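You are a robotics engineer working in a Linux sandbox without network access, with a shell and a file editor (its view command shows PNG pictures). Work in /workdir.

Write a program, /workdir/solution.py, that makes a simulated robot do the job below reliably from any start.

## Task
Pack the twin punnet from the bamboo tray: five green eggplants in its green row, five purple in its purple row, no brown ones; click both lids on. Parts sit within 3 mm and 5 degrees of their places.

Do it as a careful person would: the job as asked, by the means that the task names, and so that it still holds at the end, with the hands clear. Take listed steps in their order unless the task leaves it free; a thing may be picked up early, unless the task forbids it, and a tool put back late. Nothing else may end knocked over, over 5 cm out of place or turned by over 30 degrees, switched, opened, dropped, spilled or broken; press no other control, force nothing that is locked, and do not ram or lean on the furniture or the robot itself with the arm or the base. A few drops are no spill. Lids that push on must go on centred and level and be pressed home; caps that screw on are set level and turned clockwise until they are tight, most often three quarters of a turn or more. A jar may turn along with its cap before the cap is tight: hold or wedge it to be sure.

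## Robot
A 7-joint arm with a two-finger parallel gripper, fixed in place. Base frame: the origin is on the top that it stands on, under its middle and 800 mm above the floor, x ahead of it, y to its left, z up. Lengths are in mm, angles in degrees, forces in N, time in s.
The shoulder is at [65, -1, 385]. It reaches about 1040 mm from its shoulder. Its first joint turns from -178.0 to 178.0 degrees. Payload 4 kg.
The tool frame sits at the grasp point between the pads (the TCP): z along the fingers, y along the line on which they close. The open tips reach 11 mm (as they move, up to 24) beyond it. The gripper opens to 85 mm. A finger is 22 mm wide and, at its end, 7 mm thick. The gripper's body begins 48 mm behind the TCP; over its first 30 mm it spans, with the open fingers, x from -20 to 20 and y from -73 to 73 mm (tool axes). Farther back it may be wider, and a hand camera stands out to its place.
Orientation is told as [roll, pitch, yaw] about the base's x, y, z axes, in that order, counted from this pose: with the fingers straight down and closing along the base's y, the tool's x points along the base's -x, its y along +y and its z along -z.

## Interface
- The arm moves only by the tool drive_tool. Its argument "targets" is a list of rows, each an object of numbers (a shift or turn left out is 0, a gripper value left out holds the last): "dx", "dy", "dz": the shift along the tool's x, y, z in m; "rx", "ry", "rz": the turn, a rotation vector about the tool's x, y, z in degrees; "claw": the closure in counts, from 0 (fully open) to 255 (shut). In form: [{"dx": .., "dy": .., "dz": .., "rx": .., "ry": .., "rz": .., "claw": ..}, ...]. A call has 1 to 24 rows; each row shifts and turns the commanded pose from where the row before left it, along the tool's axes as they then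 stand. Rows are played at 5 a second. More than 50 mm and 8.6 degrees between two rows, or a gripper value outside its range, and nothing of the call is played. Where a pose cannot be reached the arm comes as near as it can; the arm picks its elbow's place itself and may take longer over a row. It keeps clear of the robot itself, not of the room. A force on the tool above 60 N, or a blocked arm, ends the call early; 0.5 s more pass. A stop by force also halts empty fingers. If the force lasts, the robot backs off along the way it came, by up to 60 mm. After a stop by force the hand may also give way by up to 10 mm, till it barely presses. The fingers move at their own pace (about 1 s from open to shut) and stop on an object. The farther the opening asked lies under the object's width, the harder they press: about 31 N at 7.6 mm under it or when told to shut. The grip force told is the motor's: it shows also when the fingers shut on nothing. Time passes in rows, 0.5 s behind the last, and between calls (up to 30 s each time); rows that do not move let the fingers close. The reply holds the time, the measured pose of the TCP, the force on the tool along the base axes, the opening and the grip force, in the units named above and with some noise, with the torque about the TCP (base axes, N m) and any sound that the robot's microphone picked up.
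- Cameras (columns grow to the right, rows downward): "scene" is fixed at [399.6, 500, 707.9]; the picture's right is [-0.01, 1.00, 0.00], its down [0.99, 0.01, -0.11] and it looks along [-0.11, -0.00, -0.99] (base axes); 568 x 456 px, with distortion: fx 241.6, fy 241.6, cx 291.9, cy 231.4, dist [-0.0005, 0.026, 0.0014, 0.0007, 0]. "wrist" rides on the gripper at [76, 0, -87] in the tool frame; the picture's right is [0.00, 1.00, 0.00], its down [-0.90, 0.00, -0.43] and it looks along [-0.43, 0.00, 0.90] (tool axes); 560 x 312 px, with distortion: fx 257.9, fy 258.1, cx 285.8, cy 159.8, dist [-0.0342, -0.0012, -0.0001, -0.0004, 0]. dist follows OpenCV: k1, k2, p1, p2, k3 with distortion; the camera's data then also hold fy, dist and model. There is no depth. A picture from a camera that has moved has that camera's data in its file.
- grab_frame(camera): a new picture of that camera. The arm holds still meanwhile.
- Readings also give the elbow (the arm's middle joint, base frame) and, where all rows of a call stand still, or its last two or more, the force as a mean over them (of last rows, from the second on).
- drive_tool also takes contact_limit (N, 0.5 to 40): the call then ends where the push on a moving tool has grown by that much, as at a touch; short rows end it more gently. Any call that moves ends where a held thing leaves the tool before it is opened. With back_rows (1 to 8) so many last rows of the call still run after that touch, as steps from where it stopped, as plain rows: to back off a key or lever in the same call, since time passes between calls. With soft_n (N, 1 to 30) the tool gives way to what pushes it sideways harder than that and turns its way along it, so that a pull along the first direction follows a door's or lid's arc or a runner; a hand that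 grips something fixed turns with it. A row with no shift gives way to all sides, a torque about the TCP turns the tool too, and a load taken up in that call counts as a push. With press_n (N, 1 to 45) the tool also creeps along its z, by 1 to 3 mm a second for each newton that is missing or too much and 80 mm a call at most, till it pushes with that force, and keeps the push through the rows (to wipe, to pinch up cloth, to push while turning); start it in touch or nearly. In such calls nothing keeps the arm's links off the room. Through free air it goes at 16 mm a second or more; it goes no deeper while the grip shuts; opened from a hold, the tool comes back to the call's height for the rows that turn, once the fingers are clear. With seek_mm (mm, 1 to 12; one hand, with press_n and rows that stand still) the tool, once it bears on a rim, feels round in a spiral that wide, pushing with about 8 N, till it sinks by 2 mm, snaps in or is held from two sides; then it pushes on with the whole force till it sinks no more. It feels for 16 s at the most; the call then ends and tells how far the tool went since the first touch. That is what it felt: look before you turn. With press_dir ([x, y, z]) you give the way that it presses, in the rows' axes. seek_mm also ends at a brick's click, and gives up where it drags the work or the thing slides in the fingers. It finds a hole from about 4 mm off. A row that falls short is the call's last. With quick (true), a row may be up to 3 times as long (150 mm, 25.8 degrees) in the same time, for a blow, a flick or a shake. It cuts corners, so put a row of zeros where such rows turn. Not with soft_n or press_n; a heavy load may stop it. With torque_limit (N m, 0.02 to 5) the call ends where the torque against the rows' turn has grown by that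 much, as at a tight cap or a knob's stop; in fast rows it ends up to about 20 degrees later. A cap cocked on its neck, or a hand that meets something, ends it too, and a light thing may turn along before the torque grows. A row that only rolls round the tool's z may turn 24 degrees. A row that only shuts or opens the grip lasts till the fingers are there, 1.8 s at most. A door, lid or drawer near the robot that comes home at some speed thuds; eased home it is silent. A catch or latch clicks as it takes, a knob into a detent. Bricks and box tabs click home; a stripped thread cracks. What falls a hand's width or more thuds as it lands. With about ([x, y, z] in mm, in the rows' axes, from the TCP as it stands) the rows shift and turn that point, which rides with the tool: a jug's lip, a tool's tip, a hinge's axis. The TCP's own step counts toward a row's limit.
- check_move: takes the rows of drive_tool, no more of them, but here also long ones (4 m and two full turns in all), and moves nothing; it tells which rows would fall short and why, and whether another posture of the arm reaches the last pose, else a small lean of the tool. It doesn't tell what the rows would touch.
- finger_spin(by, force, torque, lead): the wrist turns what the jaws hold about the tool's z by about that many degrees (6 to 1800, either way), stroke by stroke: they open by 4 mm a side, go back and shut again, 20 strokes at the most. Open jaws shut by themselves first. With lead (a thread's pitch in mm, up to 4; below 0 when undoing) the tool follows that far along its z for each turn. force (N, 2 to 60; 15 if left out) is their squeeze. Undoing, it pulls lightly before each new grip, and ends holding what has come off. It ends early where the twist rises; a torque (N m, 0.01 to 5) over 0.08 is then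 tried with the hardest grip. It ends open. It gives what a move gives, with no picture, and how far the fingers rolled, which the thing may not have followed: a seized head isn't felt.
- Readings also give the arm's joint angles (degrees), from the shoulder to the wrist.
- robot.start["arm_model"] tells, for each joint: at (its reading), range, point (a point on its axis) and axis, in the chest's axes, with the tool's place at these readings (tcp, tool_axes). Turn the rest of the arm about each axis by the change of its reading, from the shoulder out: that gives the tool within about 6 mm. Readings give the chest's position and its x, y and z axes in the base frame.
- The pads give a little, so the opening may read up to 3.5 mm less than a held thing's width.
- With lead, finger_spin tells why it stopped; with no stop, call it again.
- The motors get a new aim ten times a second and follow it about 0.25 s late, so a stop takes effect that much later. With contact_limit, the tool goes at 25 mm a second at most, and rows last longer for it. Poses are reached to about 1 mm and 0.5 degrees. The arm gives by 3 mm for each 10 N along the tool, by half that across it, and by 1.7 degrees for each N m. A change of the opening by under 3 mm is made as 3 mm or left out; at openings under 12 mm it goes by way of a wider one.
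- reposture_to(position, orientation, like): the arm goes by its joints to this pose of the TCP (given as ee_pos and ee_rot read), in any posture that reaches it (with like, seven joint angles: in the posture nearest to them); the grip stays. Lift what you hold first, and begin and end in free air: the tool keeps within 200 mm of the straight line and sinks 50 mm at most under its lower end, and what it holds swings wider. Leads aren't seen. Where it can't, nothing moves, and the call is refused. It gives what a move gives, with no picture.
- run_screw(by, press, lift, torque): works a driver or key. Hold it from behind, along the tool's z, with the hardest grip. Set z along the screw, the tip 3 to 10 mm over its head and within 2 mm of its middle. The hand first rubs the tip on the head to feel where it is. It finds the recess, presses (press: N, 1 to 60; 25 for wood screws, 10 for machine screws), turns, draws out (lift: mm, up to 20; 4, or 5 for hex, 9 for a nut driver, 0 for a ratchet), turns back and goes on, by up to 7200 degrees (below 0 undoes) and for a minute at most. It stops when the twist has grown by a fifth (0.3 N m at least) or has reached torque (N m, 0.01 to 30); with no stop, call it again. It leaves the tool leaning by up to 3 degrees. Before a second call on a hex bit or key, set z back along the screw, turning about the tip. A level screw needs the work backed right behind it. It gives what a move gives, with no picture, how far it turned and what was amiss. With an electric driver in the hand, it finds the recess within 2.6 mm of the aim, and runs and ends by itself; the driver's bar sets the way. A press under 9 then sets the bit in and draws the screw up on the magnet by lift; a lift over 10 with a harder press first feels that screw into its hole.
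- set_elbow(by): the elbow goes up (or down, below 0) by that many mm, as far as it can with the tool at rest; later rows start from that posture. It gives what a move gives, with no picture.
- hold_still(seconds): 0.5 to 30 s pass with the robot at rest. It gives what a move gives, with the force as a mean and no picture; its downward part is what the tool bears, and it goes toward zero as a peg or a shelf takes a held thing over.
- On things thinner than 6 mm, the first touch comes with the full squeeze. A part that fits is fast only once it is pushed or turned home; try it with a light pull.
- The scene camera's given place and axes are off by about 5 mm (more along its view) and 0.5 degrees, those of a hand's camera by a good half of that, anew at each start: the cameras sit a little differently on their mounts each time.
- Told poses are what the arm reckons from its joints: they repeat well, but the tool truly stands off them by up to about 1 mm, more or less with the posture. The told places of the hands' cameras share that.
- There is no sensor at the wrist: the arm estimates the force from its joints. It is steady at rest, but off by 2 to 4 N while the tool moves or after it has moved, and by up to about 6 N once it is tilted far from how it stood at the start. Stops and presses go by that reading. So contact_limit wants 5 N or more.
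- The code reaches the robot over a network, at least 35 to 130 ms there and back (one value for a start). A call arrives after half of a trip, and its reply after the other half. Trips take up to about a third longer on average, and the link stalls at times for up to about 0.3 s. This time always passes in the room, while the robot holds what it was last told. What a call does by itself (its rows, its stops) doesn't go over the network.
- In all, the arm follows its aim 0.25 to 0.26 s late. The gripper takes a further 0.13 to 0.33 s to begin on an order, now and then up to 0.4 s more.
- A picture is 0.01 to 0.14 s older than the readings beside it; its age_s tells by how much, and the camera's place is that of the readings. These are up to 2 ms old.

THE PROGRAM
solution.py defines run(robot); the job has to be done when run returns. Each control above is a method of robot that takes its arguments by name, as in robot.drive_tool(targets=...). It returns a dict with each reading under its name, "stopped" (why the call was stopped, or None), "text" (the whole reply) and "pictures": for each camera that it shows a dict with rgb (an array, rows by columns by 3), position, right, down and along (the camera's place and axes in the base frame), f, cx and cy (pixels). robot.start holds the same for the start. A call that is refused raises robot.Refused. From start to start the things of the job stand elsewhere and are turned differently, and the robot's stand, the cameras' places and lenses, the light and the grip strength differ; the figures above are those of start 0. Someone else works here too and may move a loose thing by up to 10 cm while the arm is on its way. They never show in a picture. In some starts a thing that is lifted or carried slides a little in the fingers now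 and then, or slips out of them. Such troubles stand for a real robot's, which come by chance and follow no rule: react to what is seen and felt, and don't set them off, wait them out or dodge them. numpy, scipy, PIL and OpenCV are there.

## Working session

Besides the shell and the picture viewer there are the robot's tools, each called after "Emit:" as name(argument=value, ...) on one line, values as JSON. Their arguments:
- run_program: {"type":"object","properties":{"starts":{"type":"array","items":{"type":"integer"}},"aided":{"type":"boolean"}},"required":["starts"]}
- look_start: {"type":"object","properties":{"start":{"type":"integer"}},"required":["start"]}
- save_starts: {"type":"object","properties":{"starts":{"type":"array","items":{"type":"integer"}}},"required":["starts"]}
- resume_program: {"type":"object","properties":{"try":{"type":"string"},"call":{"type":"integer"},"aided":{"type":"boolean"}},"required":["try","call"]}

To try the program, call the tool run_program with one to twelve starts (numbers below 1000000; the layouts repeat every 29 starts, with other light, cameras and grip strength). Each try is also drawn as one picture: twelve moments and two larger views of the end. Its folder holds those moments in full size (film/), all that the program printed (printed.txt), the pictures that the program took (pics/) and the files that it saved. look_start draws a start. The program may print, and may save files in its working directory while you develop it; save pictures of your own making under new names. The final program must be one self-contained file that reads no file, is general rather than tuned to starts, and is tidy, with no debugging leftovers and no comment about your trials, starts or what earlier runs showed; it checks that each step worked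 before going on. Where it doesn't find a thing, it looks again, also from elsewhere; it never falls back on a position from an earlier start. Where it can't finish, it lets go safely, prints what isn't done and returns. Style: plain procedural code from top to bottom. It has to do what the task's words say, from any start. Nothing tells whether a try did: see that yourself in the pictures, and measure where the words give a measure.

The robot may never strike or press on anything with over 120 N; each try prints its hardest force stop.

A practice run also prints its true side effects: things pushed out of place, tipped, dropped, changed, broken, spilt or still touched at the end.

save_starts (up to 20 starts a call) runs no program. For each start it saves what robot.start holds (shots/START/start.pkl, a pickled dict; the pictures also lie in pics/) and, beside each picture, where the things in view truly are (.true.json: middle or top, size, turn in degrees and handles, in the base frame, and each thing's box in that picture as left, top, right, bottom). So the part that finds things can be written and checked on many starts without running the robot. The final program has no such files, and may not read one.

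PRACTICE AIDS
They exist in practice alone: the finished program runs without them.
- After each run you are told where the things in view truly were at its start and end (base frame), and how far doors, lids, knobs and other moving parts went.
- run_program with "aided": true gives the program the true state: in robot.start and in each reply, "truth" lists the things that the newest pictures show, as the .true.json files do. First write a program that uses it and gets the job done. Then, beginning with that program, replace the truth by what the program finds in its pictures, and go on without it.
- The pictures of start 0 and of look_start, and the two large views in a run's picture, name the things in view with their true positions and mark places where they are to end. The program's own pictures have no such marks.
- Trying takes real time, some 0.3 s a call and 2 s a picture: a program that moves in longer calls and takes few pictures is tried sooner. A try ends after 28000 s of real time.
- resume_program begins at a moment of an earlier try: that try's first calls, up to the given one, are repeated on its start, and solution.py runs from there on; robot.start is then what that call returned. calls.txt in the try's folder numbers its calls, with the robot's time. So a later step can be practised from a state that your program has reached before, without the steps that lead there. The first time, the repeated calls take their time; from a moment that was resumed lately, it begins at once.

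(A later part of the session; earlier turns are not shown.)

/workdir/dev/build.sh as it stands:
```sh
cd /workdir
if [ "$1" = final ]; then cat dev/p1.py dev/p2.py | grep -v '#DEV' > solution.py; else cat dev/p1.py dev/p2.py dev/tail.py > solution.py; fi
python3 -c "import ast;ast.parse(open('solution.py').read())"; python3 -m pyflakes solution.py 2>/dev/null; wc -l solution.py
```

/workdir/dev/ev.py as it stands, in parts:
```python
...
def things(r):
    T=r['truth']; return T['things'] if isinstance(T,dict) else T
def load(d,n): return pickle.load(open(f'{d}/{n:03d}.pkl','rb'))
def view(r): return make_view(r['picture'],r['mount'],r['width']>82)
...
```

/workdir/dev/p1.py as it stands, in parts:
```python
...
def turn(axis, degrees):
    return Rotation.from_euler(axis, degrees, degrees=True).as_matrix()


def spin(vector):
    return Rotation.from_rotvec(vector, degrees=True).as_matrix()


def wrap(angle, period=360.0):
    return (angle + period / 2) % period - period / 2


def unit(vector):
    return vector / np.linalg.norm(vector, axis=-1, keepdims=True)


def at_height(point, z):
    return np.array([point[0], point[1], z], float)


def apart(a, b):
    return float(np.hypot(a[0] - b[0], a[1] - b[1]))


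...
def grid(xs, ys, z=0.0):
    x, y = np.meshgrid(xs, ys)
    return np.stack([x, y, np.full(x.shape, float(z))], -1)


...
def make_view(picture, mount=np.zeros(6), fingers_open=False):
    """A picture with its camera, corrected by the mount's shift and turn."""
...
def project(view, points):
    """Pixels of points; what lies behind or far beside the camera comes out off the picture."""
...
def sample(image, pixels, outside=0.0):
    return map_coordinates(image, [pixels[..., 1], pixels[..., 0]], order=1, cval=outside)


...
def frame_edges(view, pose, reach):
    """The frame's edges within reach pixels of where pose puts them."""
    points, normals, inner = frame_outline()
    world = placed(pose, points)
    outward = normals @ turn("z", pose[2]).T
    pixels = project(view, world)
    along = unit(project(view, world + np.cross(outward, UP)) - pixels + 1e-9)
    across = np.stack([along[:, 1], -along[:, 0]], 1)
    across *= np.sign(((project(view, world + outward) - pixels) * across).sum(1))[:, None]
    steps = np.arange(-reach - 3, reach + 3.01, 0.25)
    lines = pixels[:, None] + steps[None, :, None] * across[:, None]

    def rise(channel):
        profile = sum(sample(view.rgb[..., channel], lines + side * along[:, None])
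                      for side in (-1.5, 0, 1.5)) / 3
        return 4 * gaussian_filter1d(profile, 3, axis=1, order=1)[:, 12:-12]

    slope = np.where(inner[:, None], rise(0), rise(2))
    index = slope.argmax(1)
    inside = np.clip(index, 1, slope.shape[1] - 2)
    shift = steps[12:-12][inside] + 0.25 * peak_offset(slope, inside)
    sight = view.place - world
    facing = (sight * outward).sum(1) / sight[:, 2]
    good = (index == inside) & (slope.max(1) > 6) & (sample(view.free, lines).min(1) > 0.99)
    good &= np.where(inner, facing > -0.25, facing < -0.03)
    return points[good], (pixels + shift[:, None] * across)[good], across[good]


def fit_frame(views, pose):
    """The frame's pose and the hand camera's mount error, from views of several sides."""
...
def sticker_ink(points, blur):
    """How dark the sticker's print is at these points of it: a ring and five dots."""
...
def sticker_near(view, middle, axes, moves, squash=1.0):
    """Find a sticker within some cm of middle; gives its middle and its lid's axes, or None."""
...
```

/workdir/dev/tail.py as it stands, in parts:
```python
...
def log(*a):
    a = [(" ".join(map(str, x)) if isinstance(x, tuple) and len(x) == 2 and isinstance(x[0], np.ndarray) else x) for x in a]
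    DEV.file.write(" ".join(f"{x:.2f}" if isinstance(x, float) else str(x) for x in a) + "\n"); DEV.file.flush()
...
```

View /workdir/dev/a.png

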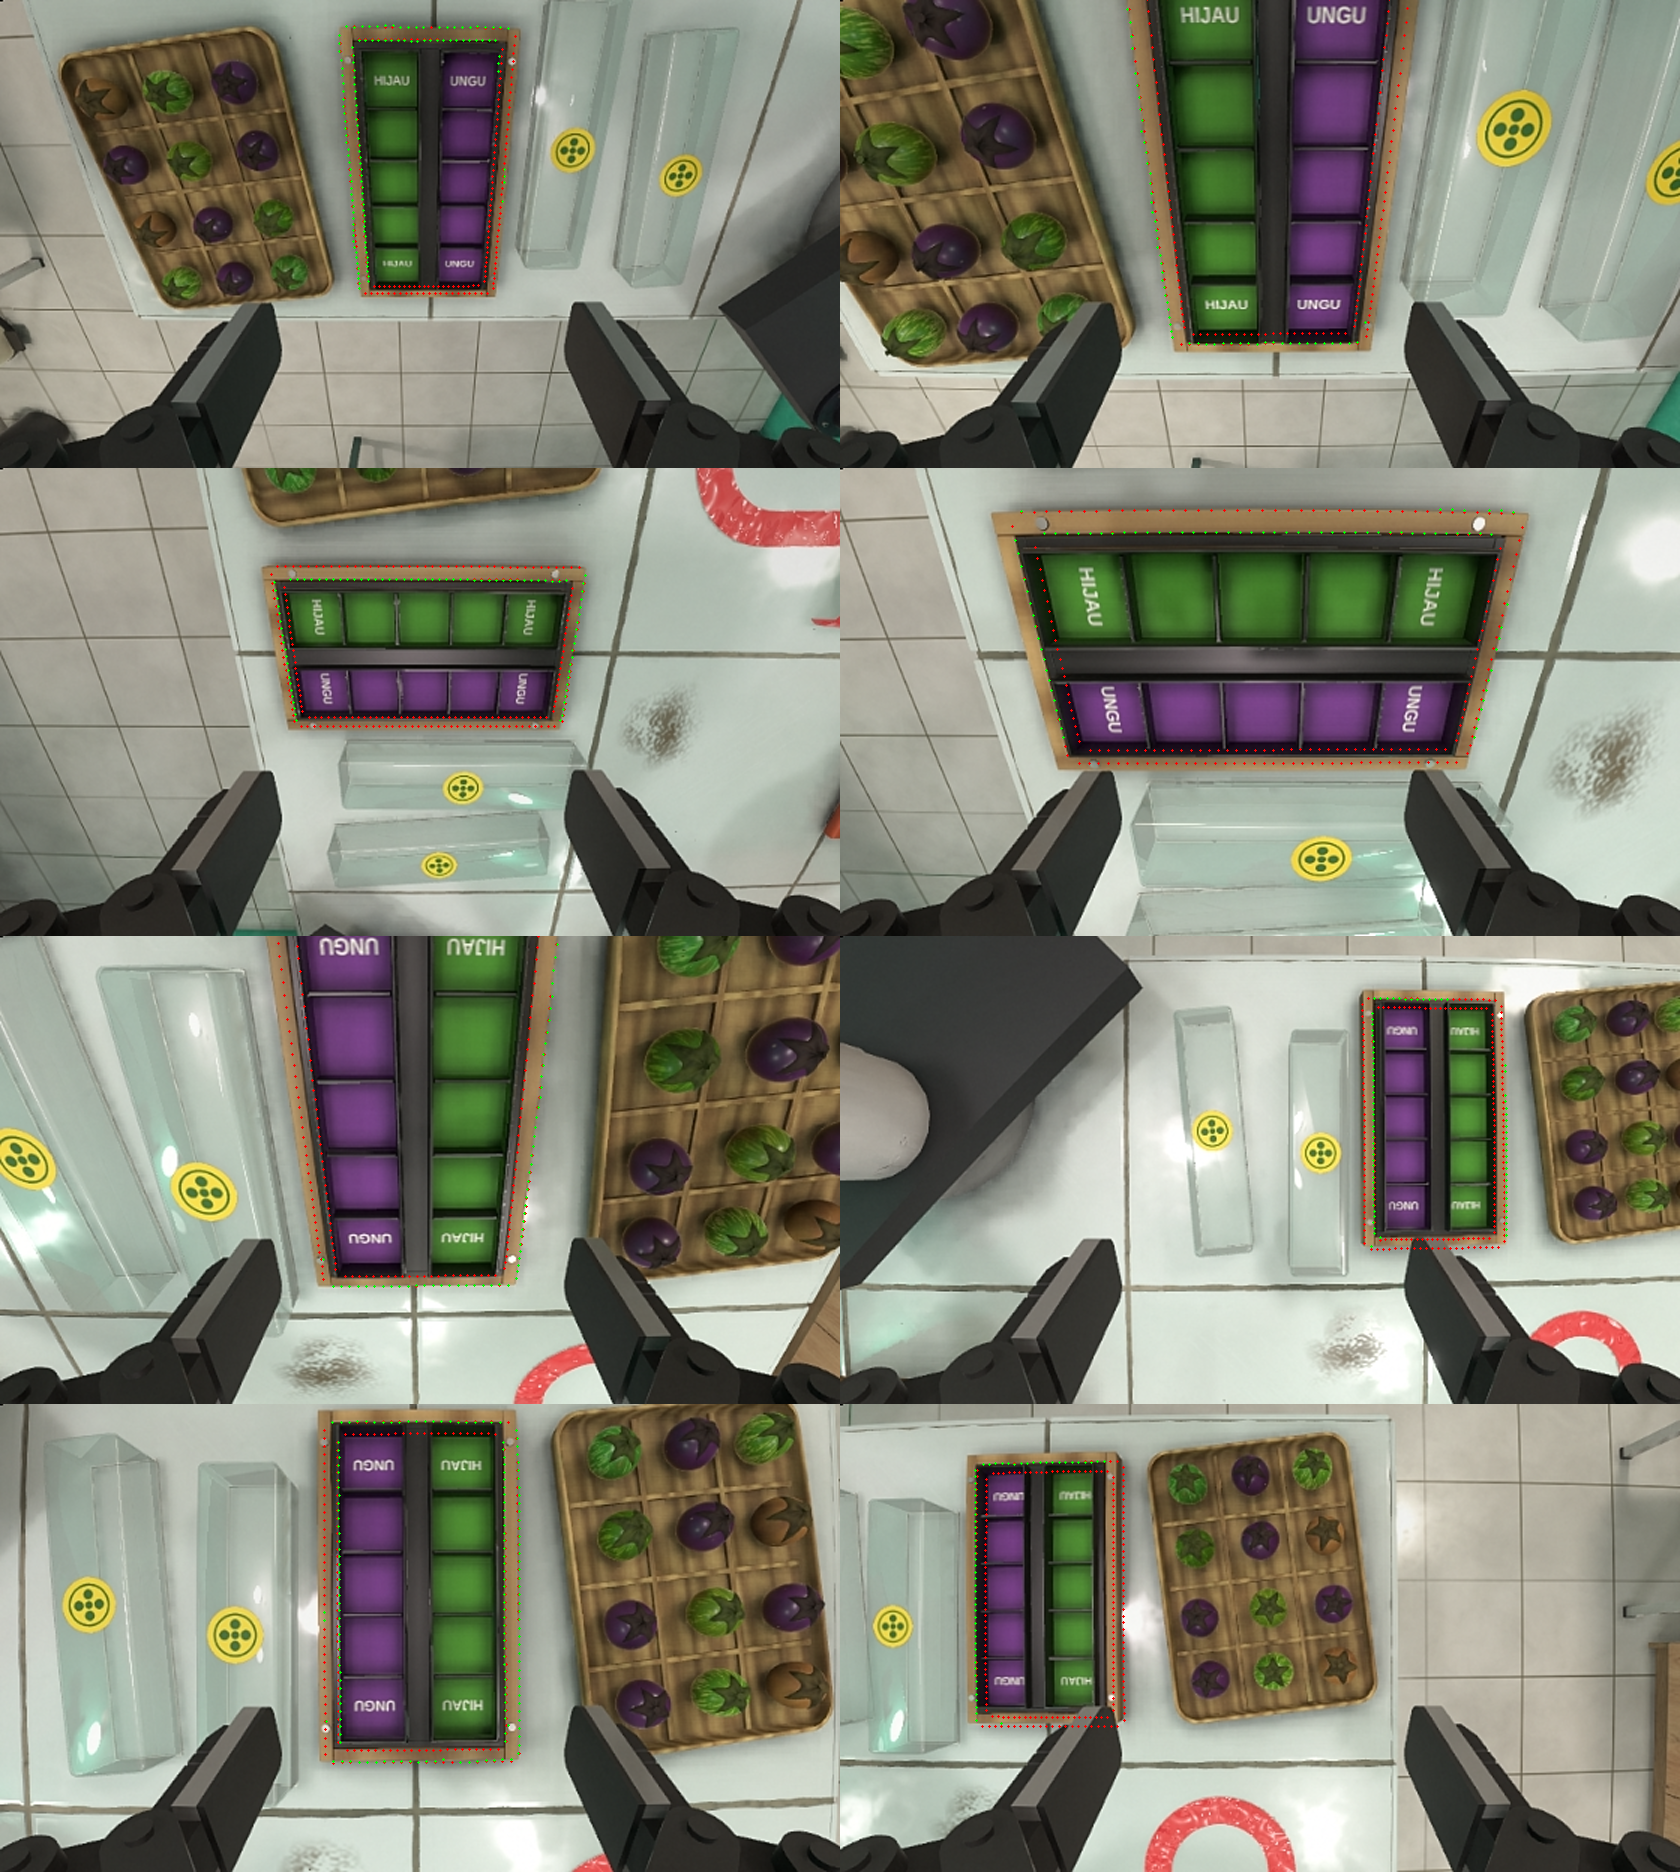

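```bash
cd /workdir && for s in 109 111; do echo == $s; grep -n -B7 -A8 "left the tool" runs/014_start$s/log.txt | cut -c1-260; done; echo; grep -A40 "== lid -1" runs/014_start112/log.txt | cut -c1-200
```

```text
== 109
265-  move [277.  345.4  96. ] [-0.2  0.7  0.1] [0.1 0.  0.2] 68.00 [ 0.8 -0.6  0.2] None
266-  pic 60 call 224 [('lid', [277.0, 346.0, 21.0], -136.0, 0)]
267-lid seen [0.1 0.1 0. ] [0.  0.  0.1]
268-  move [277.1 345.5  76. ] [-0.2 -0.1 -0.2] [ 0.1 -0.  -0.3] 68.00 [ 0.1 -0.6 -0.9] None
269-  sink 51.00 [276.7 345.4  50.7] 68.00 [-0.3 -2.  -0.4] 0 
270-lid gripped [276.6 345.5  50.5] 50.50 2.00
271-  pic 61 call 228 [('lid', [276.0, 345.0, 21.0], -136.0, 0)]
272:  move [277.  345.5 122. ] [ -0.1  -0.2 -10.1] [-0.  -0.1 -0.2] 47.50 [-1.2 -0.6 -2. ] stopped in row 5: the held thing left the tool; the commanded pose is now the measured one
273-  move [277.  345.5 122. ] [-0.  -0.2  0.1] [ 0.1 -0.  -0.2] 47.50 [ 0.5 -0.9 -1. ] None
274-  move [400.8 424.9 118.5] [ 0.5 -0.  -0.4] [ 0.2  0.1 -0.1] 47.50 [ 0.4 -1.8 -0.3] None
275-  pic 62 call 232 [('ant', [400.0, 425.0, 31.0], -163.0, 3)]
276-!! lid lost
277-  move [400.9 424.9 125. ] [ 0.1 -0.4  0.2] [ 0.1  0.1 -0.1] 55.50 [-0.2 -2.4 -2.5] None
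278-  move [401.3 424.9 134. ] [ 0.1 -0.1  0. ] [-0.2  0.2  0.1] 68.50 [ 0.3 -0.6 -1.8] None
279-  pic 63 call 236 [('ant', [400.0, 425.0, 31.0], -163.0, 3)]
280-lid on row None
== 111
266-  pic 60 call 224 [('lid', [294.0, 231.0, 21.0], -133.0, 0)]
267-lid seen [0.9 0.1 0. ] [0.  0.  0.1]
268-  move [294.9 230.4  76. ] [-0.3 -0.1 -0.2] [ 0.   0.1 -0. ] 67.90 [ 2.8  0.4 -1.8] None
269-  sink 51.00 [294.6 230.8  50.5] 67.90 [ 1.9 -1.2 -0.9] 0 
270-lid gripped [294.4 230.7  52.2] 48.70 2.90
271-  pic 61 call 228 [('lid', [294.0, 231.0, 21.0], -133.0, 0)]
272-  move [294.8 230.4 122. ] [-0.5  0.1  0.1] [-0.   0.1  0.1] 48.40 [ 3.5  0.3 -2.5] None
273:  move [400.6 354.5 120.2] [-22.9 -26.5   0. ] [ 0.3  0.1 -0.5] 47.30 [ 1.  -0.8 -1.2] stopped in row 8: the held thing left the tool; the commanded pose is now the measured one
274-  move [400.6 354.5 120.2] [0.2 0.  0.1] [ 0.2  0.1 -0. ] 47.30 [ 2.4 -0.8 -1.4] None
275-  pic 62 call 232 [('ant', [402.0, 355.0, 31.0], -45.0, 3)]
276-!! lid lost
277-  move [400.7 354.5 125. ] [-0.2  0.2  0.5] [ 0.1  0.1 -0. ] 55.10 [ 1.7  0.  -1. ] None
278-  move [401.1 354.1 134. ] [ 0.1 -0.5  0.3] [0.2 0.2 0.1] 67.90 [ 2.3 -1.3 -0.7] None
279-  pic 63 call 236 [('ant', [402.0, 355.0, 31.0], -45.0, 3)]
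280-lid on row None
281-  move [317.1 153.9 266.4] [-0.7 -0.4  0.2] [-0.4 -0.2  0.1] 85.30 [-0.6 -1.6 -3.5] None

== lid -1 [195.9 159.5  41. ] (-90, 15, 0)
  move [200.8 157.8 160.3] [-0.6  0.4 -1.2] [ 0.1 -0.  -0.1] 68.00 [ 2.1 -1.7 -1.1] None
  move [200.8 157.8  95.3] [ 0.  -0.2 -0.7] [0.1 0.1 0. ] 68.00 [-0.9 -0.8 -0.1] None
  pic 68 call 249 [('lid', [197.0, 159.0, 21.0], -109.0, 0)]
lid seen [ 0.7 -0.2  0. ] [ 0.   0.  -0.4]
  move [201.5 157.6  75.3] [-0.2  0.6 -0.4] [-0.1  0.1  0.2] 68.00 [ 0.  -1.1 -0.8] None
  sink 50.32 [201.7 157.9  50.1] 68.00 [ 0.7 -1.2 -0.5] 1 
lid gripped [201.5 157.8  50.5] 48.50 3.70
  pic 69 call 253 [('lid', [196.0, 159.0, 21.0], -109.0, 0)]
  move [201.4 157.8  54.5] [ 0.9  0.2 -0.2] [-0.   0.1  0.1] 48.50 [ 1.3 -0.9 -2.1] None
  move [328.7 233.1  54.3] [-0.1 -0.   0.2] [-0.1 -0.1  0.1] 48.50 [-2.2 -1.9 -1.3] None
  sink 50.32 [328.6 233.   50.4] 48.50 [-0.4 -2.  -0.8] 1 
  move [328.7 233.1 125. ] [-0.4 -0.4 -0.2] [-0.1 -0.1  0. ] 68.00 [ 0.  -1.2 -3.5] None
  move [316.6 154.6 266.4] [-0.3 -0.5 -0.3] [-0.3  0.  -0. ] 85.10 [-0.8 -0.6 -0.4] None
  pic 70 call 260 
stickers [([-107.0, -29.0], np.float64(0.96))]
== lid -1 [324.1 237.   41. ] (-90, 0, 0)
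  move [324.1 237.  161. ] [-0.4  0.2  0.2] [-0.2  0.4 -0. ] 68.00 [ 0.2 -1.3 -0.5] None
  move [324.1 237.   96. ] [-0.2  0.  -0.2] [ 0.1 -0.  -0. ] 68.00 [ 0.8 -0.8  0.5] None
  pic 71 call 263 [('lid', [325.0, 237.0, 21.0], -135.0, 0)]
lid seen [0.5 0.1 0. ] [0. 0. 0.]
  move [324.6 237.   76. ] [-0.1 -0.1 -0.8] [0.1 0.  0. ] 68.00 [-1.5 -1.8 -0.1] None
  sink 51.00 [324.6 236.6  50.9] 68.00 [ 1.1 -0.5 -0.1] 1 
lid gripped [324.4 236.7  51.5] 48.50 3.40
  pic 72 call 267 [('lid', [324.0, 237.0, 21.0], -135.0, 0)]
  move [324.6 237.  122. ] [ 0.6 -0.2 -0.4] [-0.  0.  0.] 48.50 [-0.4 -1.2 -1. ] None
  move [356.7 310.6 119.5] [ 0.1 -0.5 -0.5] [0.1 0.  0. ] 48.50 [ 0.1 -2.1 -1.2] None
  pic 73 call 270 [('ant', [357.0, 311.0, 31.0], 44.0, 3), ('lid', [356.0, 310.0, 88.0], -135.0, 0)]
lid held 50 [-0.9 -1.7 47.7] [-0.7  0.1 -0.1] 48.50 2.80
  move [356.3 311.8 121.3] [-0.1  0.2  0.3] [ 0.1 -0.   0.1] 48.50 [ 0.4 -1.3 -1.7] None
  pic 74 call 272 [('ant', [357.0, 311.0, 31.0], 44.0, 3), ('lid', [356.0, 312.0, 90.0], -135.0, 1)]
lid held 50 [-0.1  0.2 50.3] [ 0.1  0.1 -0.1] 48.50 3.10
  move [356.3 311.8  93.3] [ 0.  -0.1  0.1] [ 0.3 -0.  -0.3] 52.80 [ 0.8 -1.1 -1. ] None
  pic 75 call 274 [('ant', [357.0, 311.0, 31.0], 44.0, 3), ('lid', [356.0, 312.0, 63.0], -135.0, 1)]
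lid held 22 [-0.2  0.7 23.8] [0.9 0.3 0.3] 52.80 22.60
  sink 75.00 [355.7 312.1  76.7] 52.80 [ 0.5 -1.   2.7] 1 
  pic 76 call 276 [('ant', [357.0, 311.0, 31.0], 44.0, 3), ('lid', [355.0, 312.0, 46.0], -135.0, 0)]
  sink 76.70 [355.7 312.   77.2] 52.80 [ 0.  -0.9  1. ] 1 
  move [356.3 311.8 125. ] [-0.5  0.1  0.2] [-0.2 -0.  -0.2] 55.10 [ 0.6 -1.3 -1.8] None
  move [356.9 311.  134. ] [-0.2  0.1  0.3] [-0.1 -0.   0.2] 68.30 [ 0.7 -2.2 -2.5] None
  pic 77 call 281 [('ant', [356.0, 310.0, 31.0], 44.0, 3), ('lid', [355.0, 312.0, 43.0], -135.0, 2)]
lid on row [0.1 2.4 2.8] [-1.9  0.  -0.2]
  move [356.9 311.   91.7] [-0.5  0.1 -0.1] [ 0.1 -0.1  0.2] 20.50 [-0.5 -1.3  0.1] None
  sink 67.70 [357.5 311.7  87.3] 20.50 [ 1.1 -2.   2.4] 1 stopped in row 9: the force on the tool changed by as much a
  move [356.9 311.   91.7] [ 0.2  0.6 -0.8] [0.1 0.  0.2] 20.50 [ 1.1 -2.7 -1.9] None
  sink 67.70 [357.9 312.5  86.8] 30.00 [ 0.8 -2.2 -0.5] 1 stopped in row 10: the force on the tool changed by as much 
  move [356.9 311.   91.7] [-0.4  0.2 -0.6] [ 0.1 -0.  -0.2] 20.50 [ 0.7 -0.1 -2.6] None
  sink 67.70 [356.5 311.7  87.4] 19.10 [ 0.7 -1.8  3.4] 1 stopped in row 11: the force on the tool changed by as much 
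  move [356.9 311.  134. ] [-0.1 -0.4 -1.7] [-0.1 -0.1 -0.2] 68.00 [ 0.4 -2.  -1. ] None
  move [356.9 311.  134. ] [-0.  -0.5  0.2] [-0.1 -0.1  0.3] 68.30 [ 0.9 -0.7 -2.4] None
  pic 78 call 290 [('ant', [357.0, 311.0, 31.0], 44.0, 3), ('lid', [355.0, 312.0, 43.0], -135.0, 2)]
lid on row [-0.2  2.6  2.8] [-1.8 -0.  -0.2]
  move [356.9 310.8 200. ] [0.8 0.4 0.3] [0.  0.2 0.2] 68.00 [ 0.5 -1.1 -3.1] None
  pic 79 call 292 
```

```bash
cd /workdir && for d in runs/01[234]_start*; do echo -n "${d##*/}: "; grep "lid held 50" $d/log.txt | awk '{print}' | sed 's/lid held 50 //' | tr -s ' ' | tr '\n' '|' | cut -c1-220; echo; done
```

```text
012_start13: 
012_start17: [ 0.8 -1.1 48.4] [-1.1 0.1 -0.2] 0.95 46.90|[-0.7 -1.2 48. ] [-1.3 0. -0. ] 0.95 46.90|

012_start2: [-0.2 -1.1 48.8] [-0.8 0. -0.2] 0.95 46.40|[ 0.4 -0.5 49. ] [-0.4 -0. 0.2] 0.96 45.90|

012_start25: [ 0.2 -0.4 48.9] [-0.2 -0. 0.2] 0.97 46.80|[-0.3 -0.2 48.9] [-0.1 -0.1 0.1] 0.97 46.80|

012_start26: [ 0.1 0.2 49.5] [-0.1 0.1 0.2] 0.96 46.70|[ 1.7 -0.3 49.2] [-0.1 0. -0.1] 0.97 46.70|

012_start3: [ 0.6 -1. 49.9] [-0.2 -0. 0.1] 0.94 46.40|[ 0.3 -0.9 48.5] [-0.2 0.3 -0.2] 0.95 46.40|

012_start7: [ 0.3 -0.2 49.8] [-0.1 -0.2 -0.2] 0.97 46.90|[ 0.5 -0.8 49. ] [-0.4 -0. -0. ] 0.97 46.90|

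012_start8: [-0.1 -1.3 48.6] [-0.2 0.1 0.3] 0.96 46.50|[-0.4 -0.8 48.9] [0.3 0.1 0.2] 0.96 46.50|

013_start101: [-0.5 -0.9 48.5] [-0.3 0.2 -0.1] 48.30 3.30|

013_start102: [-0.4 -0.9 49.5] [0. 0.2 0.1] 48.50 2.90|[-0. -1.4 48.6] [-0.5 0.1 0. ] 48.50 2.90|

013_start103: [-0.2 -0.3 49.1] [-0.2 -0. 0.1] 48.50 3.20|[-0.2 -0.6 49.7] [-0. 0. -0.2] 48.50 3.30|

013_start104: [ 0.7 -0.4 49. ] [-0.4 0.1 -0.1] 48.40 3.10|[ 0.1 -0.8 45.3] [-0.2 0.2 0. ] 48.40 2.80|[ 0.1 0.2 50.4] [0.2 0. 0. ] 48.40 3.30|

013_start105: [ 0.7 -0.9 45.7] [ 0.1 0.1 -0.5] 48.30 3.90|[ 0.2 -0.2 50.1] [ 0.1 0.1 -0.1] 48.30 2.90|[ 1.1 -0.1 49.2] [ 0.1 -0.1 -0.2] 48.00 3.40|

013_start106: [-0.7 -0.4 48.6] [ 0.4 -0.2 0.4] 48.50 3.00|[-0.4 -1.1 48.9] [-0.4 -0. 0. ] 48.50 3.90|

013_start107: [-1. -1.2 48. ] [-0.8 -0. 0.1] 49.00 3.20|[-0. 0.7 50.1] [0.1 0.2 0.1] 49.00 2.50|[-0.9 -1.4 48. ] [-0.9 0. -0.3] 49.00 2.40|[ 0.1 -0.3 49.4] [-0.2 0.2 0.2] 49.00 3.00|

013_start108: [-0.6 -1.1 48.9] [-0.1 0.1 0.1] 48.40 2.90|

013_start13: [-0.1 0.1 49.9] [ 0.4 -0.3 -0.2] 46.80 5.40|[ 0.6 -0. 49.9] [0.2 0.1 0.2] 46.40 6.00|

013_start2: [-0.8 -0.4 49.6] [-0.4 0.1 -0.2] 48.30 3.00|[-0.6 -0.4 49.9] [-0.5 -0.1 -0.2] 48.30 3.10|

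014_start101: [ 0.8 -0.8 49.5] [-0.2 0.1 -0.1] 48.30 3.10|[ 0.3 -0.5 49.2] [-0.4 0.1 0.1] 48.30 3.40|

014_start108: [-0.2 -0.3 48.3] [0.1 0.1 0.1] 48.40 2.40|[ 0.4 0. 49.4] [0.4 0. 0.1] 48.40 2.50|

014_start109: [-0.7 -0.7 48.3] [-0.8 0. -0.4] 46.50 6.40|[-0.2 -0.2 48.8] [-0.2 -0. 0.3] 47.20 4.70|

014_start110: [-0.1 -0.6 49.8] [-0.1 0. -0.2] 48.80 3.10|[-0.5 -0.2 49.3] [-0. 0.1 -0.1] 48.80 2.90|

014_start111: [ 0.5 -0.2 49.3] [-0.2 0.1 0.2] 48.70 2.70|

014_start112: [ 0.4 -1.1 48. ] [-0.7 -0. -0.1] 48.50 3.40|[-0.9 -1.7 47.7] [-0.7 0.1 -0.1] 48.50 2.80|[-0.1 0.2 50.3] [ 0.1 0.1 -0.1] 48.50 3.10|

014_start113: [ 0.2 -0.5 49.2] [-0.5 0.2 0.6] 47.50 3.90|[-0. -0.5 48.4] [-0.7 -0. 0.1] 48.50 3.00|

014_start114: [ 0.3 -1. 48.9] [-0.4 -0.2 0. ] 48.40 3.80|[ 1.1 -0.2 49.5] [ 0.3 0.1 -0.4] 47.50 3.90|

014_start115: [ 0.5 -0.6 49. ] [-0.3 0. 0. ] 48.30 3.00|[ 0.5 -0.7 48.6] [-0. 0.1 -0.2] 48.00 3.60|

014_start116: 
014_start117: [ 0. -0.1 49.2] [-0.1 0.1 -0.1] 48.30 3.10|

014_start118: [-0.9 -0.4 48.7] [-0.3 0.1 -0.2] 48.40 3.10|[ 2.3 -0.9 48.2] [0.2 0.1 0.5] 47.60 4.10|
```

```bash
cd /workdir && for d in runs/01[234]_start*; do echo -n "${d##*/}: "; grep -A2 "lid held 22" $d/log.txt | grep -v -- "^--" | grep -v "pic " | sed 's/lid held 22 //; s/sink [0-9.]* \[[-0-9. ]* \([0-9.]*\) *\]/S\1/; s/\[[-0-9. ]*\] [0-9] /_/; s/stopped.*/STOP/' | tr -s ' ' | tr '\n' '|' | cut -c1-220; echo -n " => ";  grep "lid on row" $d/log.txt | sed 's/lid on row //' | tr -s ' '| awk 'NR%2==1' | tr '\n' '|'; echo; done
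```

```text
012_start13:  => 
012_start17: [ 0.6 -0.5 22. ] [-0.6 0.2 -0.3] 0.96 52.80| move [365.6 319. 91.7] [-0.3 0.4 -0.1] [0.2 0.1 0.3] 52.80 [ 2.1 -0.9 -0.2] None|[ 0.4 -0.2 22.4] [-0.2 0.2 -0.4] 0.96 52.80| S70.8 52.80 _|[-0.5 -0.7 21.8] [-0.7 0.2 -0.1] 0.
 => [ 0.4 -0.5 0.2] [0.1 0. 0.1] 0.96|[-0. -0.7 0.2] [ 0.2 -0. -0.2] 0.96|
012_start2: [-0.3 -0.3 22.2] [-0.4 0.1 -0.3] 0.96 52.40| move [533.2 -33.1 92.3] [ 0.3 0.2 -0.2] [ 0.1 -0.2 0. ] 52.90 [-1.3 0.6 0.4] None|[-0.2 -0.7 21.6] [-0.9 0.1 -0.3] 0.96 52.90| S71.6 52.90 _|[ 0.9 -1. 21.1] [-0.9 0.2 0. ] 0.9
 => [-0.2 -1.3 -0.5] [-0.2 0. -0.4] 0.96|[ 0.5 -2.9 1.1] [-2.6 0. -0.1] 0.96|
012_start25: [ 0.2 -1. 21.4] [-0.5 0. -0.2] 0.97 53.20| move [401.1 354.4 91.7] [ 0. 0.2 -0.4] [0. 0.1 0.2] 53.20 [ 0.8 -1.5 0.7] None|[ 0.2 -1. 21.4] [-0.5 0. -0.2] 0.97 53.20| S70.7 53.20 _|[ 0.2 -0.1 23.1] [-0.1 -0.1 0.1] 0.97 52.
 => [0.4 0. 0.6] [ 0.8 -0. -0.2] 0.97|[ 0.7 -0.3 0.6] [ 0.8 0. -0.2] 0.97|
012_start26: [ 0.6 -0.3 21.8] [ 0.2 -0.1 0.2] 0.97 52.90| move [365.5 390.2 91.5] [-0.1 0.2 -0.4] [-0.1 0.2 -0.1] 52.90 [ 0.6 -0.7 1.1] None|[ 0.5 -0.6 21.3] [-0.3 -0.1 0.1] 0.97 52.90| S76.3 52.90 _STOP|[ 1. -1.1 21.5] [-0.5 -0. 0.2
 => [-0.5 -1.6 -0.2] [-0.2 -0. -0.1] 0.97|[ 0.2 -1. 0.2] [ 0.2 -0. 0. ] 0.98|
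012_start3: [ 0.7 -1. 22.6] [-0.3 -0. 0.1] 0.95 52.40| move [436.2 389.9 92. ] [0.5 0.3 0. ] [ 0.1 -0.2 -0.1] 53.20 [0.1 0.3 0.5] None|[ 0.8 -1.6 21.6] [-1.2 0.1 0.1] 0.95 53.20| S70.8 53.20 _|[ 0.7 -0.9 23.1] [ 0.7 -0.1 0.2] 0.95 5
 => [ 0.4 -0.5 1.1] [ 1.3 -0. 0.1] 0.94|[ 1. -0.1 1. ] [ 1.5 -0. -0.4] 0.94|
012_start7: [-0.3 0.1 23. ] [ 0. -0.2 -0.1] 0.97 52.80| move [329.8 283.6 92. ] [-0.3 0.2 0.4] [-0.2 -0.1 0.1] 52.80 [-0.5 -1.6 0.2] None|[-0.3 -0. 23. ] [-0. -0.2 -0.1] 0.97 52.80| S71.3 52.80 _|[ 0.4 -0.6 22.8] [-0.3 -0. 0. ] 0.97
 => [-0.3 -0.1 0.5] [ 0.3 -0. -0.1] 0.98|[ 0.4 -0.2 0.7] [ 0.5 0. -0.1] 0.98|
012_start8: [-0.4 -0.6 22.1] [0.5 0.1 0.3] 0.96 52.10| move [584. 16.8 91.7] [-0.2 -0.2 -0.4] [ 0.1 -0. 0. ] 52.90 [-1.6 -1.7 -0.2] None|[-0.4 -0.9 21.8] [0. 0.1 0.2] 0.96 52.90| S72.9 52.90 _|[-0.6 -0.9 22. ] [-0. 0.1 0.2] 0.97 52.
 => [-0.7 -2.6 0.2] [0.7 0. 0.2] 0.97|[ 0.1 -1.1 0.4] [ 0.4 -0. -0.1] 0.98|
013_start101: [-0.5 -0.4 22.4] [-0. 0. -0.3] 52.70 25.70| S70.6 52.70 _|
 => [ 0.1 -0.1 0.4] [ 0.5 -0. -0.1]|
013_start102: [ 0.1 -1.5 21.1] [-0.6 0.1 0. ] 52.80 18.70| S71.1 52.80 _|[-0.6 -1.2 21.2] [-0.2 0. -0.2] 52.80 18.10| S73.8 52.80 _STOP|
 => [ 0.1 -1.4 -0.9] [-0.4 0. 0. ]|[ 0.3 -0.9 -0.7] [-0.3 0. -0.1]|
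013_start103: [-0.3 -0.6 22.7] [-0.1 -0. 0.2] 52.40 15.30| S70.3 52.80 _|[ 0.2 -0.6 22.4] [ 0. -0. -0.1] 52.40 15.50| S 52.80 _|
 => [-0.6 -0.5 0.4] [ 0.3 -0. 0.3]|[ 0.8 -1. -0.4] [-0.3 -0. -0.2]|
013_start104: [ 0.3 -1.4 22.4] [-0.3 0. -0.3] 52.40 18.20| S70.3 52.80 _|[-0. -0.6 22.7] [ 0.2 0.1 -0. ] 52.40 16.40| S74.5 52.80 _|
 => [ 0.6 -0.5 0.6] [ 0.2 -0. -0.1]|[0.4 0.4 0.5] [ 0.5 -0. -0.3]|
013_start105: [ 0.2 0.3 22.8] [ 0.2 0.1 -0.1] 52.50 16.90| S75.5 52.80 _|[ 0.7 -0.7 21.2] [-0.2 -0.1 -0.1] 52.50 18.40| S73.2 52.80 _|
 => [ 0.5 -0.5 0.5] [ 0.9 -0. -0. ]|[0.9 0.1 0.8] [ 1.4 0. -0.3]|
013_start106: [-0.5 -0.7 21.4] [0.2 0.2 0.4] 52.50 15.60| S69.8 52.90 _|[-0.4 -0.7 21.4] [-0. 0. 0.1] 52.50 15.70| S 52.90 _STOP|
 => [-0.6 -0.1 0.8] [ 1.3 -0. 0.4]|[1.1 0.1 0.9] [ 1.5 0. -0.2]|
013_start107: [-0. 0.4 23.4] [ 1.1 0. -0. ] 52.90 15.60| S70.8 52.90 _|[ 0.4 0.2 23.6] [0.8 0.1 0.1] 53.30 15.70| S73.6 52.90 _|
 => [ 0. -0.3 0.3] [ 0.5 0. -0.2]|[ 0.4 -0.5 0.6] [0.7 0. 0.1]|
013_start108: [-0.4 -0.3 21.9] [-0. 0.1 0.1] 52.80 16.80| S69.7 52.80 _|
 => [-0.1 -0.7 0.6] [ 1.2 -0. 0.2]|
013_start13: [ 0.3 -1.4 22.3] [-0.2 -0.3 -0.2] 52.40 21.00| S71.5 52.80 _|[ 0.7 -0.7 23.3] [-0.4 -0. 0.2] 52.80 21.30| S73.6 52.80 _|
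 => [ 1.3 -1.3 0.1] [ 0.1 0. -0.3]|[ 0.3 -0.9 0.2] [-0.1 0. 0.2]|
013_start2: [-1. -1.5 22.5] [-0.9 0. -0.1] 52.90 22.20| S70.2 52.90 _|[-0.1 -1.3 22.4] [-0.5 0. -0.2] 52.90 21.60| S73.8 52.90 _STOP|
 => [-0.4 -0.9 -0. ] [ 0.3 0. -0.3]|[ 0.7 -1. 0.3] [ 0.3 0. -0.2]|
014_start101: [ 0.6 -0.2 22.4] [ 0. -0.3 -0. ] 52.70 27.50| S75.2 52.70 _|[ 0.4 -0.6 22.5] [0.2 0.1 0.1] 52.70 24.00| S74.7 52.70 _|
 => [ 0.2 -0.6 0.3] [0.4 0. 0. ]|[ 0.3 -0.8 0.3] [ 0.3 -0. -0.2]|
014_start108: [-0.1 -0.3 22.2] [0.4 0.1 0. ] 52.80 15.70| S75.4 52.80 _|[ 0.1 -0.3 22. ] [0.2 0. 0.2] 52.80 17.20| S75.2 52.80 _|
 => [ 0.6 -0.8 0.4] [ 1.3 0. -0.1]|[ 0.3 -0.8 0.8] [ 1.4 0. -0.3]|
014_start109: [-0.7 -0.3 22.5] [-0.3 0. -0.3] 52.80 26.70| S75.3 52.80 _|[-0.1 -0.4 22.1] [-0.3 0.2 0.1] 52.80 25.30| S74.8 52.80 _|
 => None|[ 0.5 -0.8 -1.5] [-0.3 0. 0. ]|[-0.2 -0.3 -1.2] [-0.1 -0. 0. ]|
014_start110: [-0.5 -0.8 22.1] [0.1 0. 0.2] 52.80 13.80| S75.1 52.80 _|[-0.2 -0.4 22.5] [ 0.2 -0. -0.1] 52.80 14.60| S74.1 52.80 _|
 => [ 0.1 -0.9 0.4] [ 0.7 0. -0.6]|[ 0.8 -0.5 1. ] [ 1.1 -0. -0.1]|
014_start111: [-0. -0.5 20.9] [-0.2 0.1 0.2] 48.70 2.70| S78.4 48.70 _STOP|
 => None|[ 0.7 -0.4 -0.4] [ 0.7 -0. 0.1]|
014_start112: [ 0.2 -0.3 21.7] [ 0.1 0.1 -0.1] 52.80 24.90| S74.9 52.80 _|[-0.2 0.7 23.8] [0.9 0.3 0.3] 52.80 22.60| S76.7 52.80 _|
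 => [ 0.3 -0.6 0.1] [ 0.6 -0. -0.1]|[0.1 2.4 2.8] [-1.9 0. -0.2]|
014_start113: [ 0.2 -1.4 21.1] [-0.7 0.2 0.1] 52.50 17.40| S74.5 52.80 _|[-0.3 -0.4 22.4] [-0.3 -0. 0. ] 52.80 22.60| S75.7 52.80 _|
 => [ 0.3 -0.9 -0.5] [-0.3 -0. 0. ]|[ 0. -1.2 -0.5] [-0.4 0. -0.1]|
014_start114: [ 1. -0.3 22.6] [-0. 0. -0.1] 52.80 27.40| S75.1 52.80 _|[ 0.7 -0.3 21.9] [-0.1 -0. 0.2] 52.40 20.10| S 52.80 _|
 => [-0.1 -0.1 1.3] [ 1.2 -0. 0.1]|[ 0.7 -0.1 0.9] [0.9 0. 0. ]|
014_start115: [ 0.4 -1.7 21.7] [-0.6 0. -0.2] 52.50 18.30| S75.3 52.80 _|[-0. -0.9 21.5] [-0.4 0.1 -0.3] 52.50 18.70| S75.1 52.80 _|
 => [-0.4 -0.9 0.5] [0.9 0. 0.1]|[ 0.5 -0.8 1. ] [1. 0. 0.1]|
014_start116:  => 
014_start117: [ 0.4 -1. 22.3] [-1. 0.1 -0.2] 52.80 26.70| S75.2 52.80 _|
 => [ 0.2 -0.1 0.8] [ 1.1 -0. 0.2]|
014_start118: [-1.1 -0.4 22.5] [ 0. 0.2 -0.4] 52.80 23.70| S75.2 52.80 _|[ 2. -0.5 21.5] [0.2 0. 0.3] 52.80 23.90| S 52.80 _STOP|
 => [-0.3 0. 1. ] [ 1.2 -0. -0.4]|[1. 0.5 1.8] [ 1.9 -0. -0.1]|
```

```bash
cd /workdir && cat > dev/t5.py <<'E'
import sys;sys.path.insert(0,'/workdir/dev')
from ev import *
def fit7(view, middle, axes, moves, squash=1.0):
    points = grid(*[np.arange(-16, 16.1, 0.5)] * 2).reshape(-1, 3)
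    points = points[np.linalg.norm(points, axis=1) < 16]
    pixel = np.linalg.norm(middle - view.place) / view.lens[0, 0]
    def misses(x, image, ink):
        c = np.zeros(7); c[moves] = x
        seen = sample(image, project(view, middle+axes@c[:3] + points * [squash+c[6]/50, 1, 1] @ (axes@spin(c[3:6])).T))
        seen = seen.mean() - seen
        return seen / (np.linalg.norm(seen) + 1e-6) - ink
    x = np.zeros(len(moves))
    for extra in (1.6, 0.7, 0.25):
        image = cv2.GaussianBlur(view.rgb[..., 0], (0, 0), max(extra / pixel, 0.4))
        ink = sticker_ink(points, 1.15 * np.hypot(extra, pixel)); ink = unit(ink - ink.mean())
        fit = least_squares(lambda x: misses(x - 100, image, ink), x + 100, diff_step=5e-4); x = fit.x - 100
    c = np.zeros(7); c[moves] = x
    return c,1-fit.cost
def carries(d):
    L=open(d+'/log.txt').read().splitlines();out=[];n=None
    for i,l in enumerate(L):
        m=re.match(r'  pic (\d+)',l)
        if m: n=int(m[1])
        if l.startswith('lid seen'): cur=dict(seen=n)
        if l.startswith('lid gripped'): cur['G']=n+1
        if l.startswith('lid held 50') and 'H' not in cur: cur['H']=n
        if l.startswith('lid held 22') and 'K' not in cur: cur['K']=n;out.append(cur)
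        if l.startswith('lid on row ['): cur.setdefault('R',[]).append(n)
    return out
if __name__=='__main__':
  for d in sorted(glob.glob('/workdir/runs/014_start*')):
    for c in carries(d):
        r=load(d,c['seen']);t=min([t for t in things(r) if 'lid' in t['name']],key=lambda t:apart(t['centre'],r['ee'][0]))
        ax=turn('z',r['punnet'][2]+wrap(t['yaw']-r['punnet'][2],180))
        m,ax=sticker_near(view(r),at_height(t['centre'],41),ax,[0,1,5])
        a=fit7(view(r),m,ax,[0,1,2,5])[0]
        g=load(d,c['G']);p,R=g['ee'];ih=(m-p)@R;tu=R.T@ax
        o=f"{d[-3:]} z{a[2]:.1f} "
        for k in 'GHK':
            r=load(d,c[k]);p,R=r['ee'];v=view(r)
            e,mt=fit7(v,p+R@ih,R@tu,[0,1,2,5,6],r['width']/52.8)
            o+=f"| {k} w{r['width']:.1f} {e[[0,1,2,6]]} "
        print(o)
E
python3 dev/t5.py
```

```text
101 z-0.9 | G w48.3 [ 0.3 -0.1 -0.3  0.1] | H w48.3 [ 0.4 -0.4 -0.4  0.1] | K w52.7 [ 0.4 -0.4  0.3  0.3] 
101 z-1.1 | G w48.3 [ 0.3 -0.4 -0.5  0.1] | H w48.3 [ 0.3 -0.4 -0.6  0.1] | K w52.7 [ 0.2 -0.7 -0.2  0.6] 
108 z-1.3 | G w48.8 [ 0.2 -1.  -1.2  0.2] | H w48.4 [ 0.2 -1.  -1.2  0.5] | K w52.8 [ 0.2 -1.1 -0.6  0.6] 
108 z-1.6 | G w48.8 [-0.2 -0.7 -1.   0.2] | H w48.4 [-0.  -1.1 -1.6  0.7] | K w52.8 [-0.2 -0.8 -0.3  0.4] 
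109 z-1.2 | G w46.5 [-0.4 -0.1 -0.2 -0.2] | H w46.5 [-0.5 -0.5 -0.7  0. ] | K w52.8 [-0.5 -0.3  0.6  0.1] 
109 z-0.8 | G w47.2 [-0.2 -0.8 -0.8  0.3] | H w47.2 [-0.  -0.5 -0.5 -0. ] | K w52.8 [-0.1 -1.  -0.1  0.5] 
110 z-1.0 | G w48.8 [-0.3 -0.6 -0.2 -0.1] | H w48.8 [-0.3 -0.7 -0.5 -0.1] | K w52.8 [-0.3 -0.7  0.5  0. ] 
110 z-0.8 | G w48.8 [-0.6 -0.3 -0.4  0.1] | H w48.8 [-0.4 -0.3 -0.5 -0. ] | K w52.8 [-0.5 -0.3  0.3  0.1] 
111 z-0.9 | G w48.7 [-0.  -0.3 -0.3  0. ] | H w48.7 [ 0.2 -0.2 -0.3 -0.1] | K w48.7 [ 0.1 -0.2 -0.3 -0.1] 
112 z-1.3 | G w48.5 [-0.2 -0.4 -0.7 -0.3] | H w48.5 [-0.1 -0.5 -0.8 -0.3] | K w52.8 [-0.1 -0.4 -0.   0. ] 
112 z-1.3 | G w48.5 [-0.6 -0.5 -0.9 -0.2] | H w48.5 [-0.6 -0.6 -0.9 -0.4] | K w52.8 [-0.6 -0.6 -0.3  0.1] 
113 z-0.7 | G w47.9 [ 0.2 -0.8 -0.6  0.3] | H w47.5 [ 0.1 -0.9 -0.9  0.6] | K w52.5 [ 0.3 -1.  -0.2  0.5] 
113 z-1.2 | G w48.5 [ 0.1 -0.6 -0.6  0.1] | H w48.5 [ 0.  -0.7 -0.6  0. ] | K w52.8 [-0.  -1.  -0.2  0.6] 
114 z-1.0 | G w48.4 [ 0.5  0.1 -0.2 -0.1] | H w48.4 [ 0.3 -0.1 -0.1 -0.2] | K w52.8 [ 0.5 -0.1  0.4  0.2] 
114 z-1.0 | G w47.5 [ 1.1 -0.5 -0.4  0.3] | H w47.5 [ 1.1 -0.9 -0.9  0.4] | K w52.4 [ 1.2 -0.6  0.4 -0. ] 
115 z-1.3 | G w48.3 [ 0.2 -0.6 -0.6  0. ] | H w48.3 [ 0.  -0.5 -0.5 -0.2] | K w52.5 [ 0.1 -0.4  0.3 -0.3] 
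115 z-1.3 | G w48.3 [ 0.4 -0.8 -0.7  0. ] | H w48.0 [ 0.4 -0.7 -1.   0. ] | K w52.5 [ 0.5 -0.7 -0.4 -0.2] 
117 z-0.6 | G w48.3 [ 0.1 -0.  -0.1  0.2] | H w48.3 [ 0.2 -0.4 -0.4  0.2] | K w52.8 [ 0.2 -0.5  0.4  0.3] 
118 z-0.8 | G w48.4 [-0.7 -0.  -0.1 -0.2] | H w48.4 [-0.6 -0.2 -0.1 -0.2] | K w52.8 [-0.6 -0.1  0.7 -0.1] 
118 z-1.0 | G w50.8 [ 1.2 -0.8 -0.4 -0.8] | H w47.6 [ 1.2 -0.8 -1.1  0. ] | K w52.8 [ 1.1 -0.7 -0.1  0. ] 
```

View /workdir/start0/pics/000_scene.png

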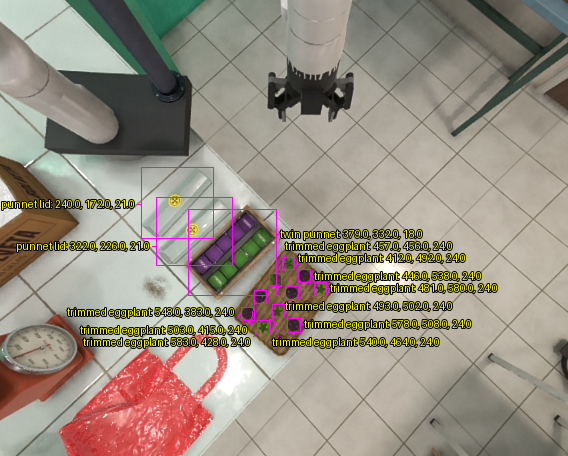

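```bash
cd /workdir && nproc && python3 - <<'E'
import re
s=open('dev/p1.py').read()
old=s[s.index("    def rise(channel):"):s.index("    index = slope.argmax(1)")]
new='''    def rise(image):
        profile = sum(sample(image, lines + side * along[:, None]) for side in (-1.5, 0, 1.5)) / 3
        return 4 * gaussian_filter1d(profile, 3, axis=1, order=1)[:, 12:-12]

    red, blue = rise(view.rgb[..., 0]), rise(view.rgb[..., 2])
    slope = np.where(inner[:, None], red * (red > 1.15 * blue), blue * (blue > 1.15 * red))
'''
open('dev/p1b.py','w').write(s.replace(old,new))
E
cat > dev/t6.py <<'E'
import sys;sys.path.insert(0,'/workdir/dev')
import importlib,glob,pickle,time,numpy as np
from multiprocessing import Pool
np.set_printoptions(suppress=True,precision=1,linewidth=200)
def job(a):
    mod,d=a;m=importlib.import_module(mod)
    R=[pickle.load(open(f'{d}/{i:03d}.pkl','rb')) for i in range(8)]
    rng=np.random.default_rng(1);out=[];t=time.time()
    views=[m.make_view(r['picture'],np.zeros(6),True) for r in R]
    for k in range(4):
        P,M,s=m.fit_frame(views,R[1]['punnet']+(k>0)*rng.normal(0,1,3)*[4,4,1]);out.append(round(s))
        if k==0: P0=P
    return d[-8:],P0,out,round((time.time()-t)/4,1)
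if __name__=='__main__':
    D=sorted(glob.glob('/workdir/runs/01[34]_start*'))
    with Pool(4) as p:
        A=[p.map(job,[(mod,d) for d in D]) for mod in sys.argv[1:]]
    for r in zip(*A): print(r[0][0],*[x[1:] for x in r])
E
OMP_NUM_THREADS=1 python3 dev/t6.py p1 p1b | sed 's/array//g'
```

```text
2
start101 (([502.9,  66.7,  -0.1]), [124, 124, 124, 124], 1.2) (([502.9,  66.7,  -0.1]), [124, 124, 124, 124], 1.3)
start102 (([378.9, 332.8,  45.1]), [121, 121, 121, 121], 1.2) (([378.9, 332.8,  45.1]), [121, 121, 121, 121], 1.1)
start103 (([502.3, -33.4,  -0.1]), [118, 118, 118, 118], 1.1) (([502.3, -33.4,  -0.1]), [118, 118, 118, 118], 1.1)
start104 (([343.8, 297.5,  44.9]), [120, 120, 120, 120], 1.1) (([343.8, 297.5,  44.9]), [121, 121, 121, 121], 1.3)
start105 (([342.7, 298.1,  45. ]), [106, 106, 106, 106], 1.3) (([342.7, 298.1,  45. ]), [106, 106, 106, 106], 1.4)
start106 (([378.8, 332.1,  45.1]), [111, 111, 111, 111], 1.5) (([378.8, 332.1,  45.1]), [112, 112, 112, 112], 1.2)
start107 (([379. , 332.4,  44.9]), [119, 119, 119, 119], 1.1) (([379. , 332.4,  44.9]), [119, 119, 119, 119], 1.3)
start108 (([503.3,  67. ,   0. ]), [111, 111, 111, 111], 1.0) (([503.3,  67. ,   0. ]), [112, 112, 112, 112], 1.2)
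_start13 (([413.8, 366.1,  45. ]), [122, 122, 122, 122], 1.2) (([413.8, 366.1,  45. ]), [122, 122, 122, 122], 1.2)
3_start2 (([502.7, -33.1,  -0.1]), [124, 124, 124, 124], 1.3) (([502.7, -33.1,  -0.1]), [124, 57, 124, 124], 1.2)
start101 (([502.9,  66.8,   0. ]), [124, 124, 124, 124], 1.1) (([502.9,  66.8,   0. ]), [124, 124, 124, 124], 1.2)
start108 (([503.3,  67. ,  -0. ]), [114, 114, 114, 114], 1.0) (([503.3,  67. ,  -0. ]), [114, 114, 114, 114], 1.1)
start109 (([379.4, 403. ,  45. ]), [108, 108, 108, 108], 1.3) (([379.4, 403. ,  45. ]), [108, 108, 108, 108], 1.3)
start110 (([503.2,  67.1,  -0.1]), [122, 122, 122, 122], 1.2) (([503.2,  67.1,  -0.1]), [123, 123, 123, 123], 1.2)
start111 (([379.2, 332.2,  45. ]), [122, 122, 122, 122], 1.2) (([379.2, 332.2,  45. ]), [122, 122, 122, 122], 1.3)
start112 (([378.8, 332.9,  45. ]), [124, 124, 124, 124], 1.1) (([378.8, 332.9,  45. ]), [124, 124, 124, 124], 1.2)
start113 (([343.7, 367.9,  45. ]), [116, 116, 116, 116], 1.0) (([343.7, 367.9,  45. ]), [116, 116, 116, 116], 0.9)
start114 (([379.5, 332.8,  45. ]), [116, 116, 116, 116], 0.8) (([379.5, 332.8,  45. ]), [116, 116, 116, 116], 0.8)
start115 (([378.6, 333. ,  44.9]), [119, 119, 119, 119], 0.9) (([378.6, 333. ,  44.9]), [119, 119, 119, 119], 0.9)
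start116 (([383.3, 330.5,  44.9]), [63, 116, 63, 63], 1.0) (([379. , 331.5,  45.1]), [116, 116, 116, 116], 0.9)
start117 (([379.4, 332.2,  44.8]), [116, 116, 116, 116], 0.9) (([379.4, 332.2,  44.8]), [116, 116, 116, 116], 1.0)
start118 (([503.6, -33.3,  -0. ]), [117, 117, 117, 117], 0.6) (([503.6, -33.3,  -0. ]), [118, 118, 118, 118], 0.7)
```

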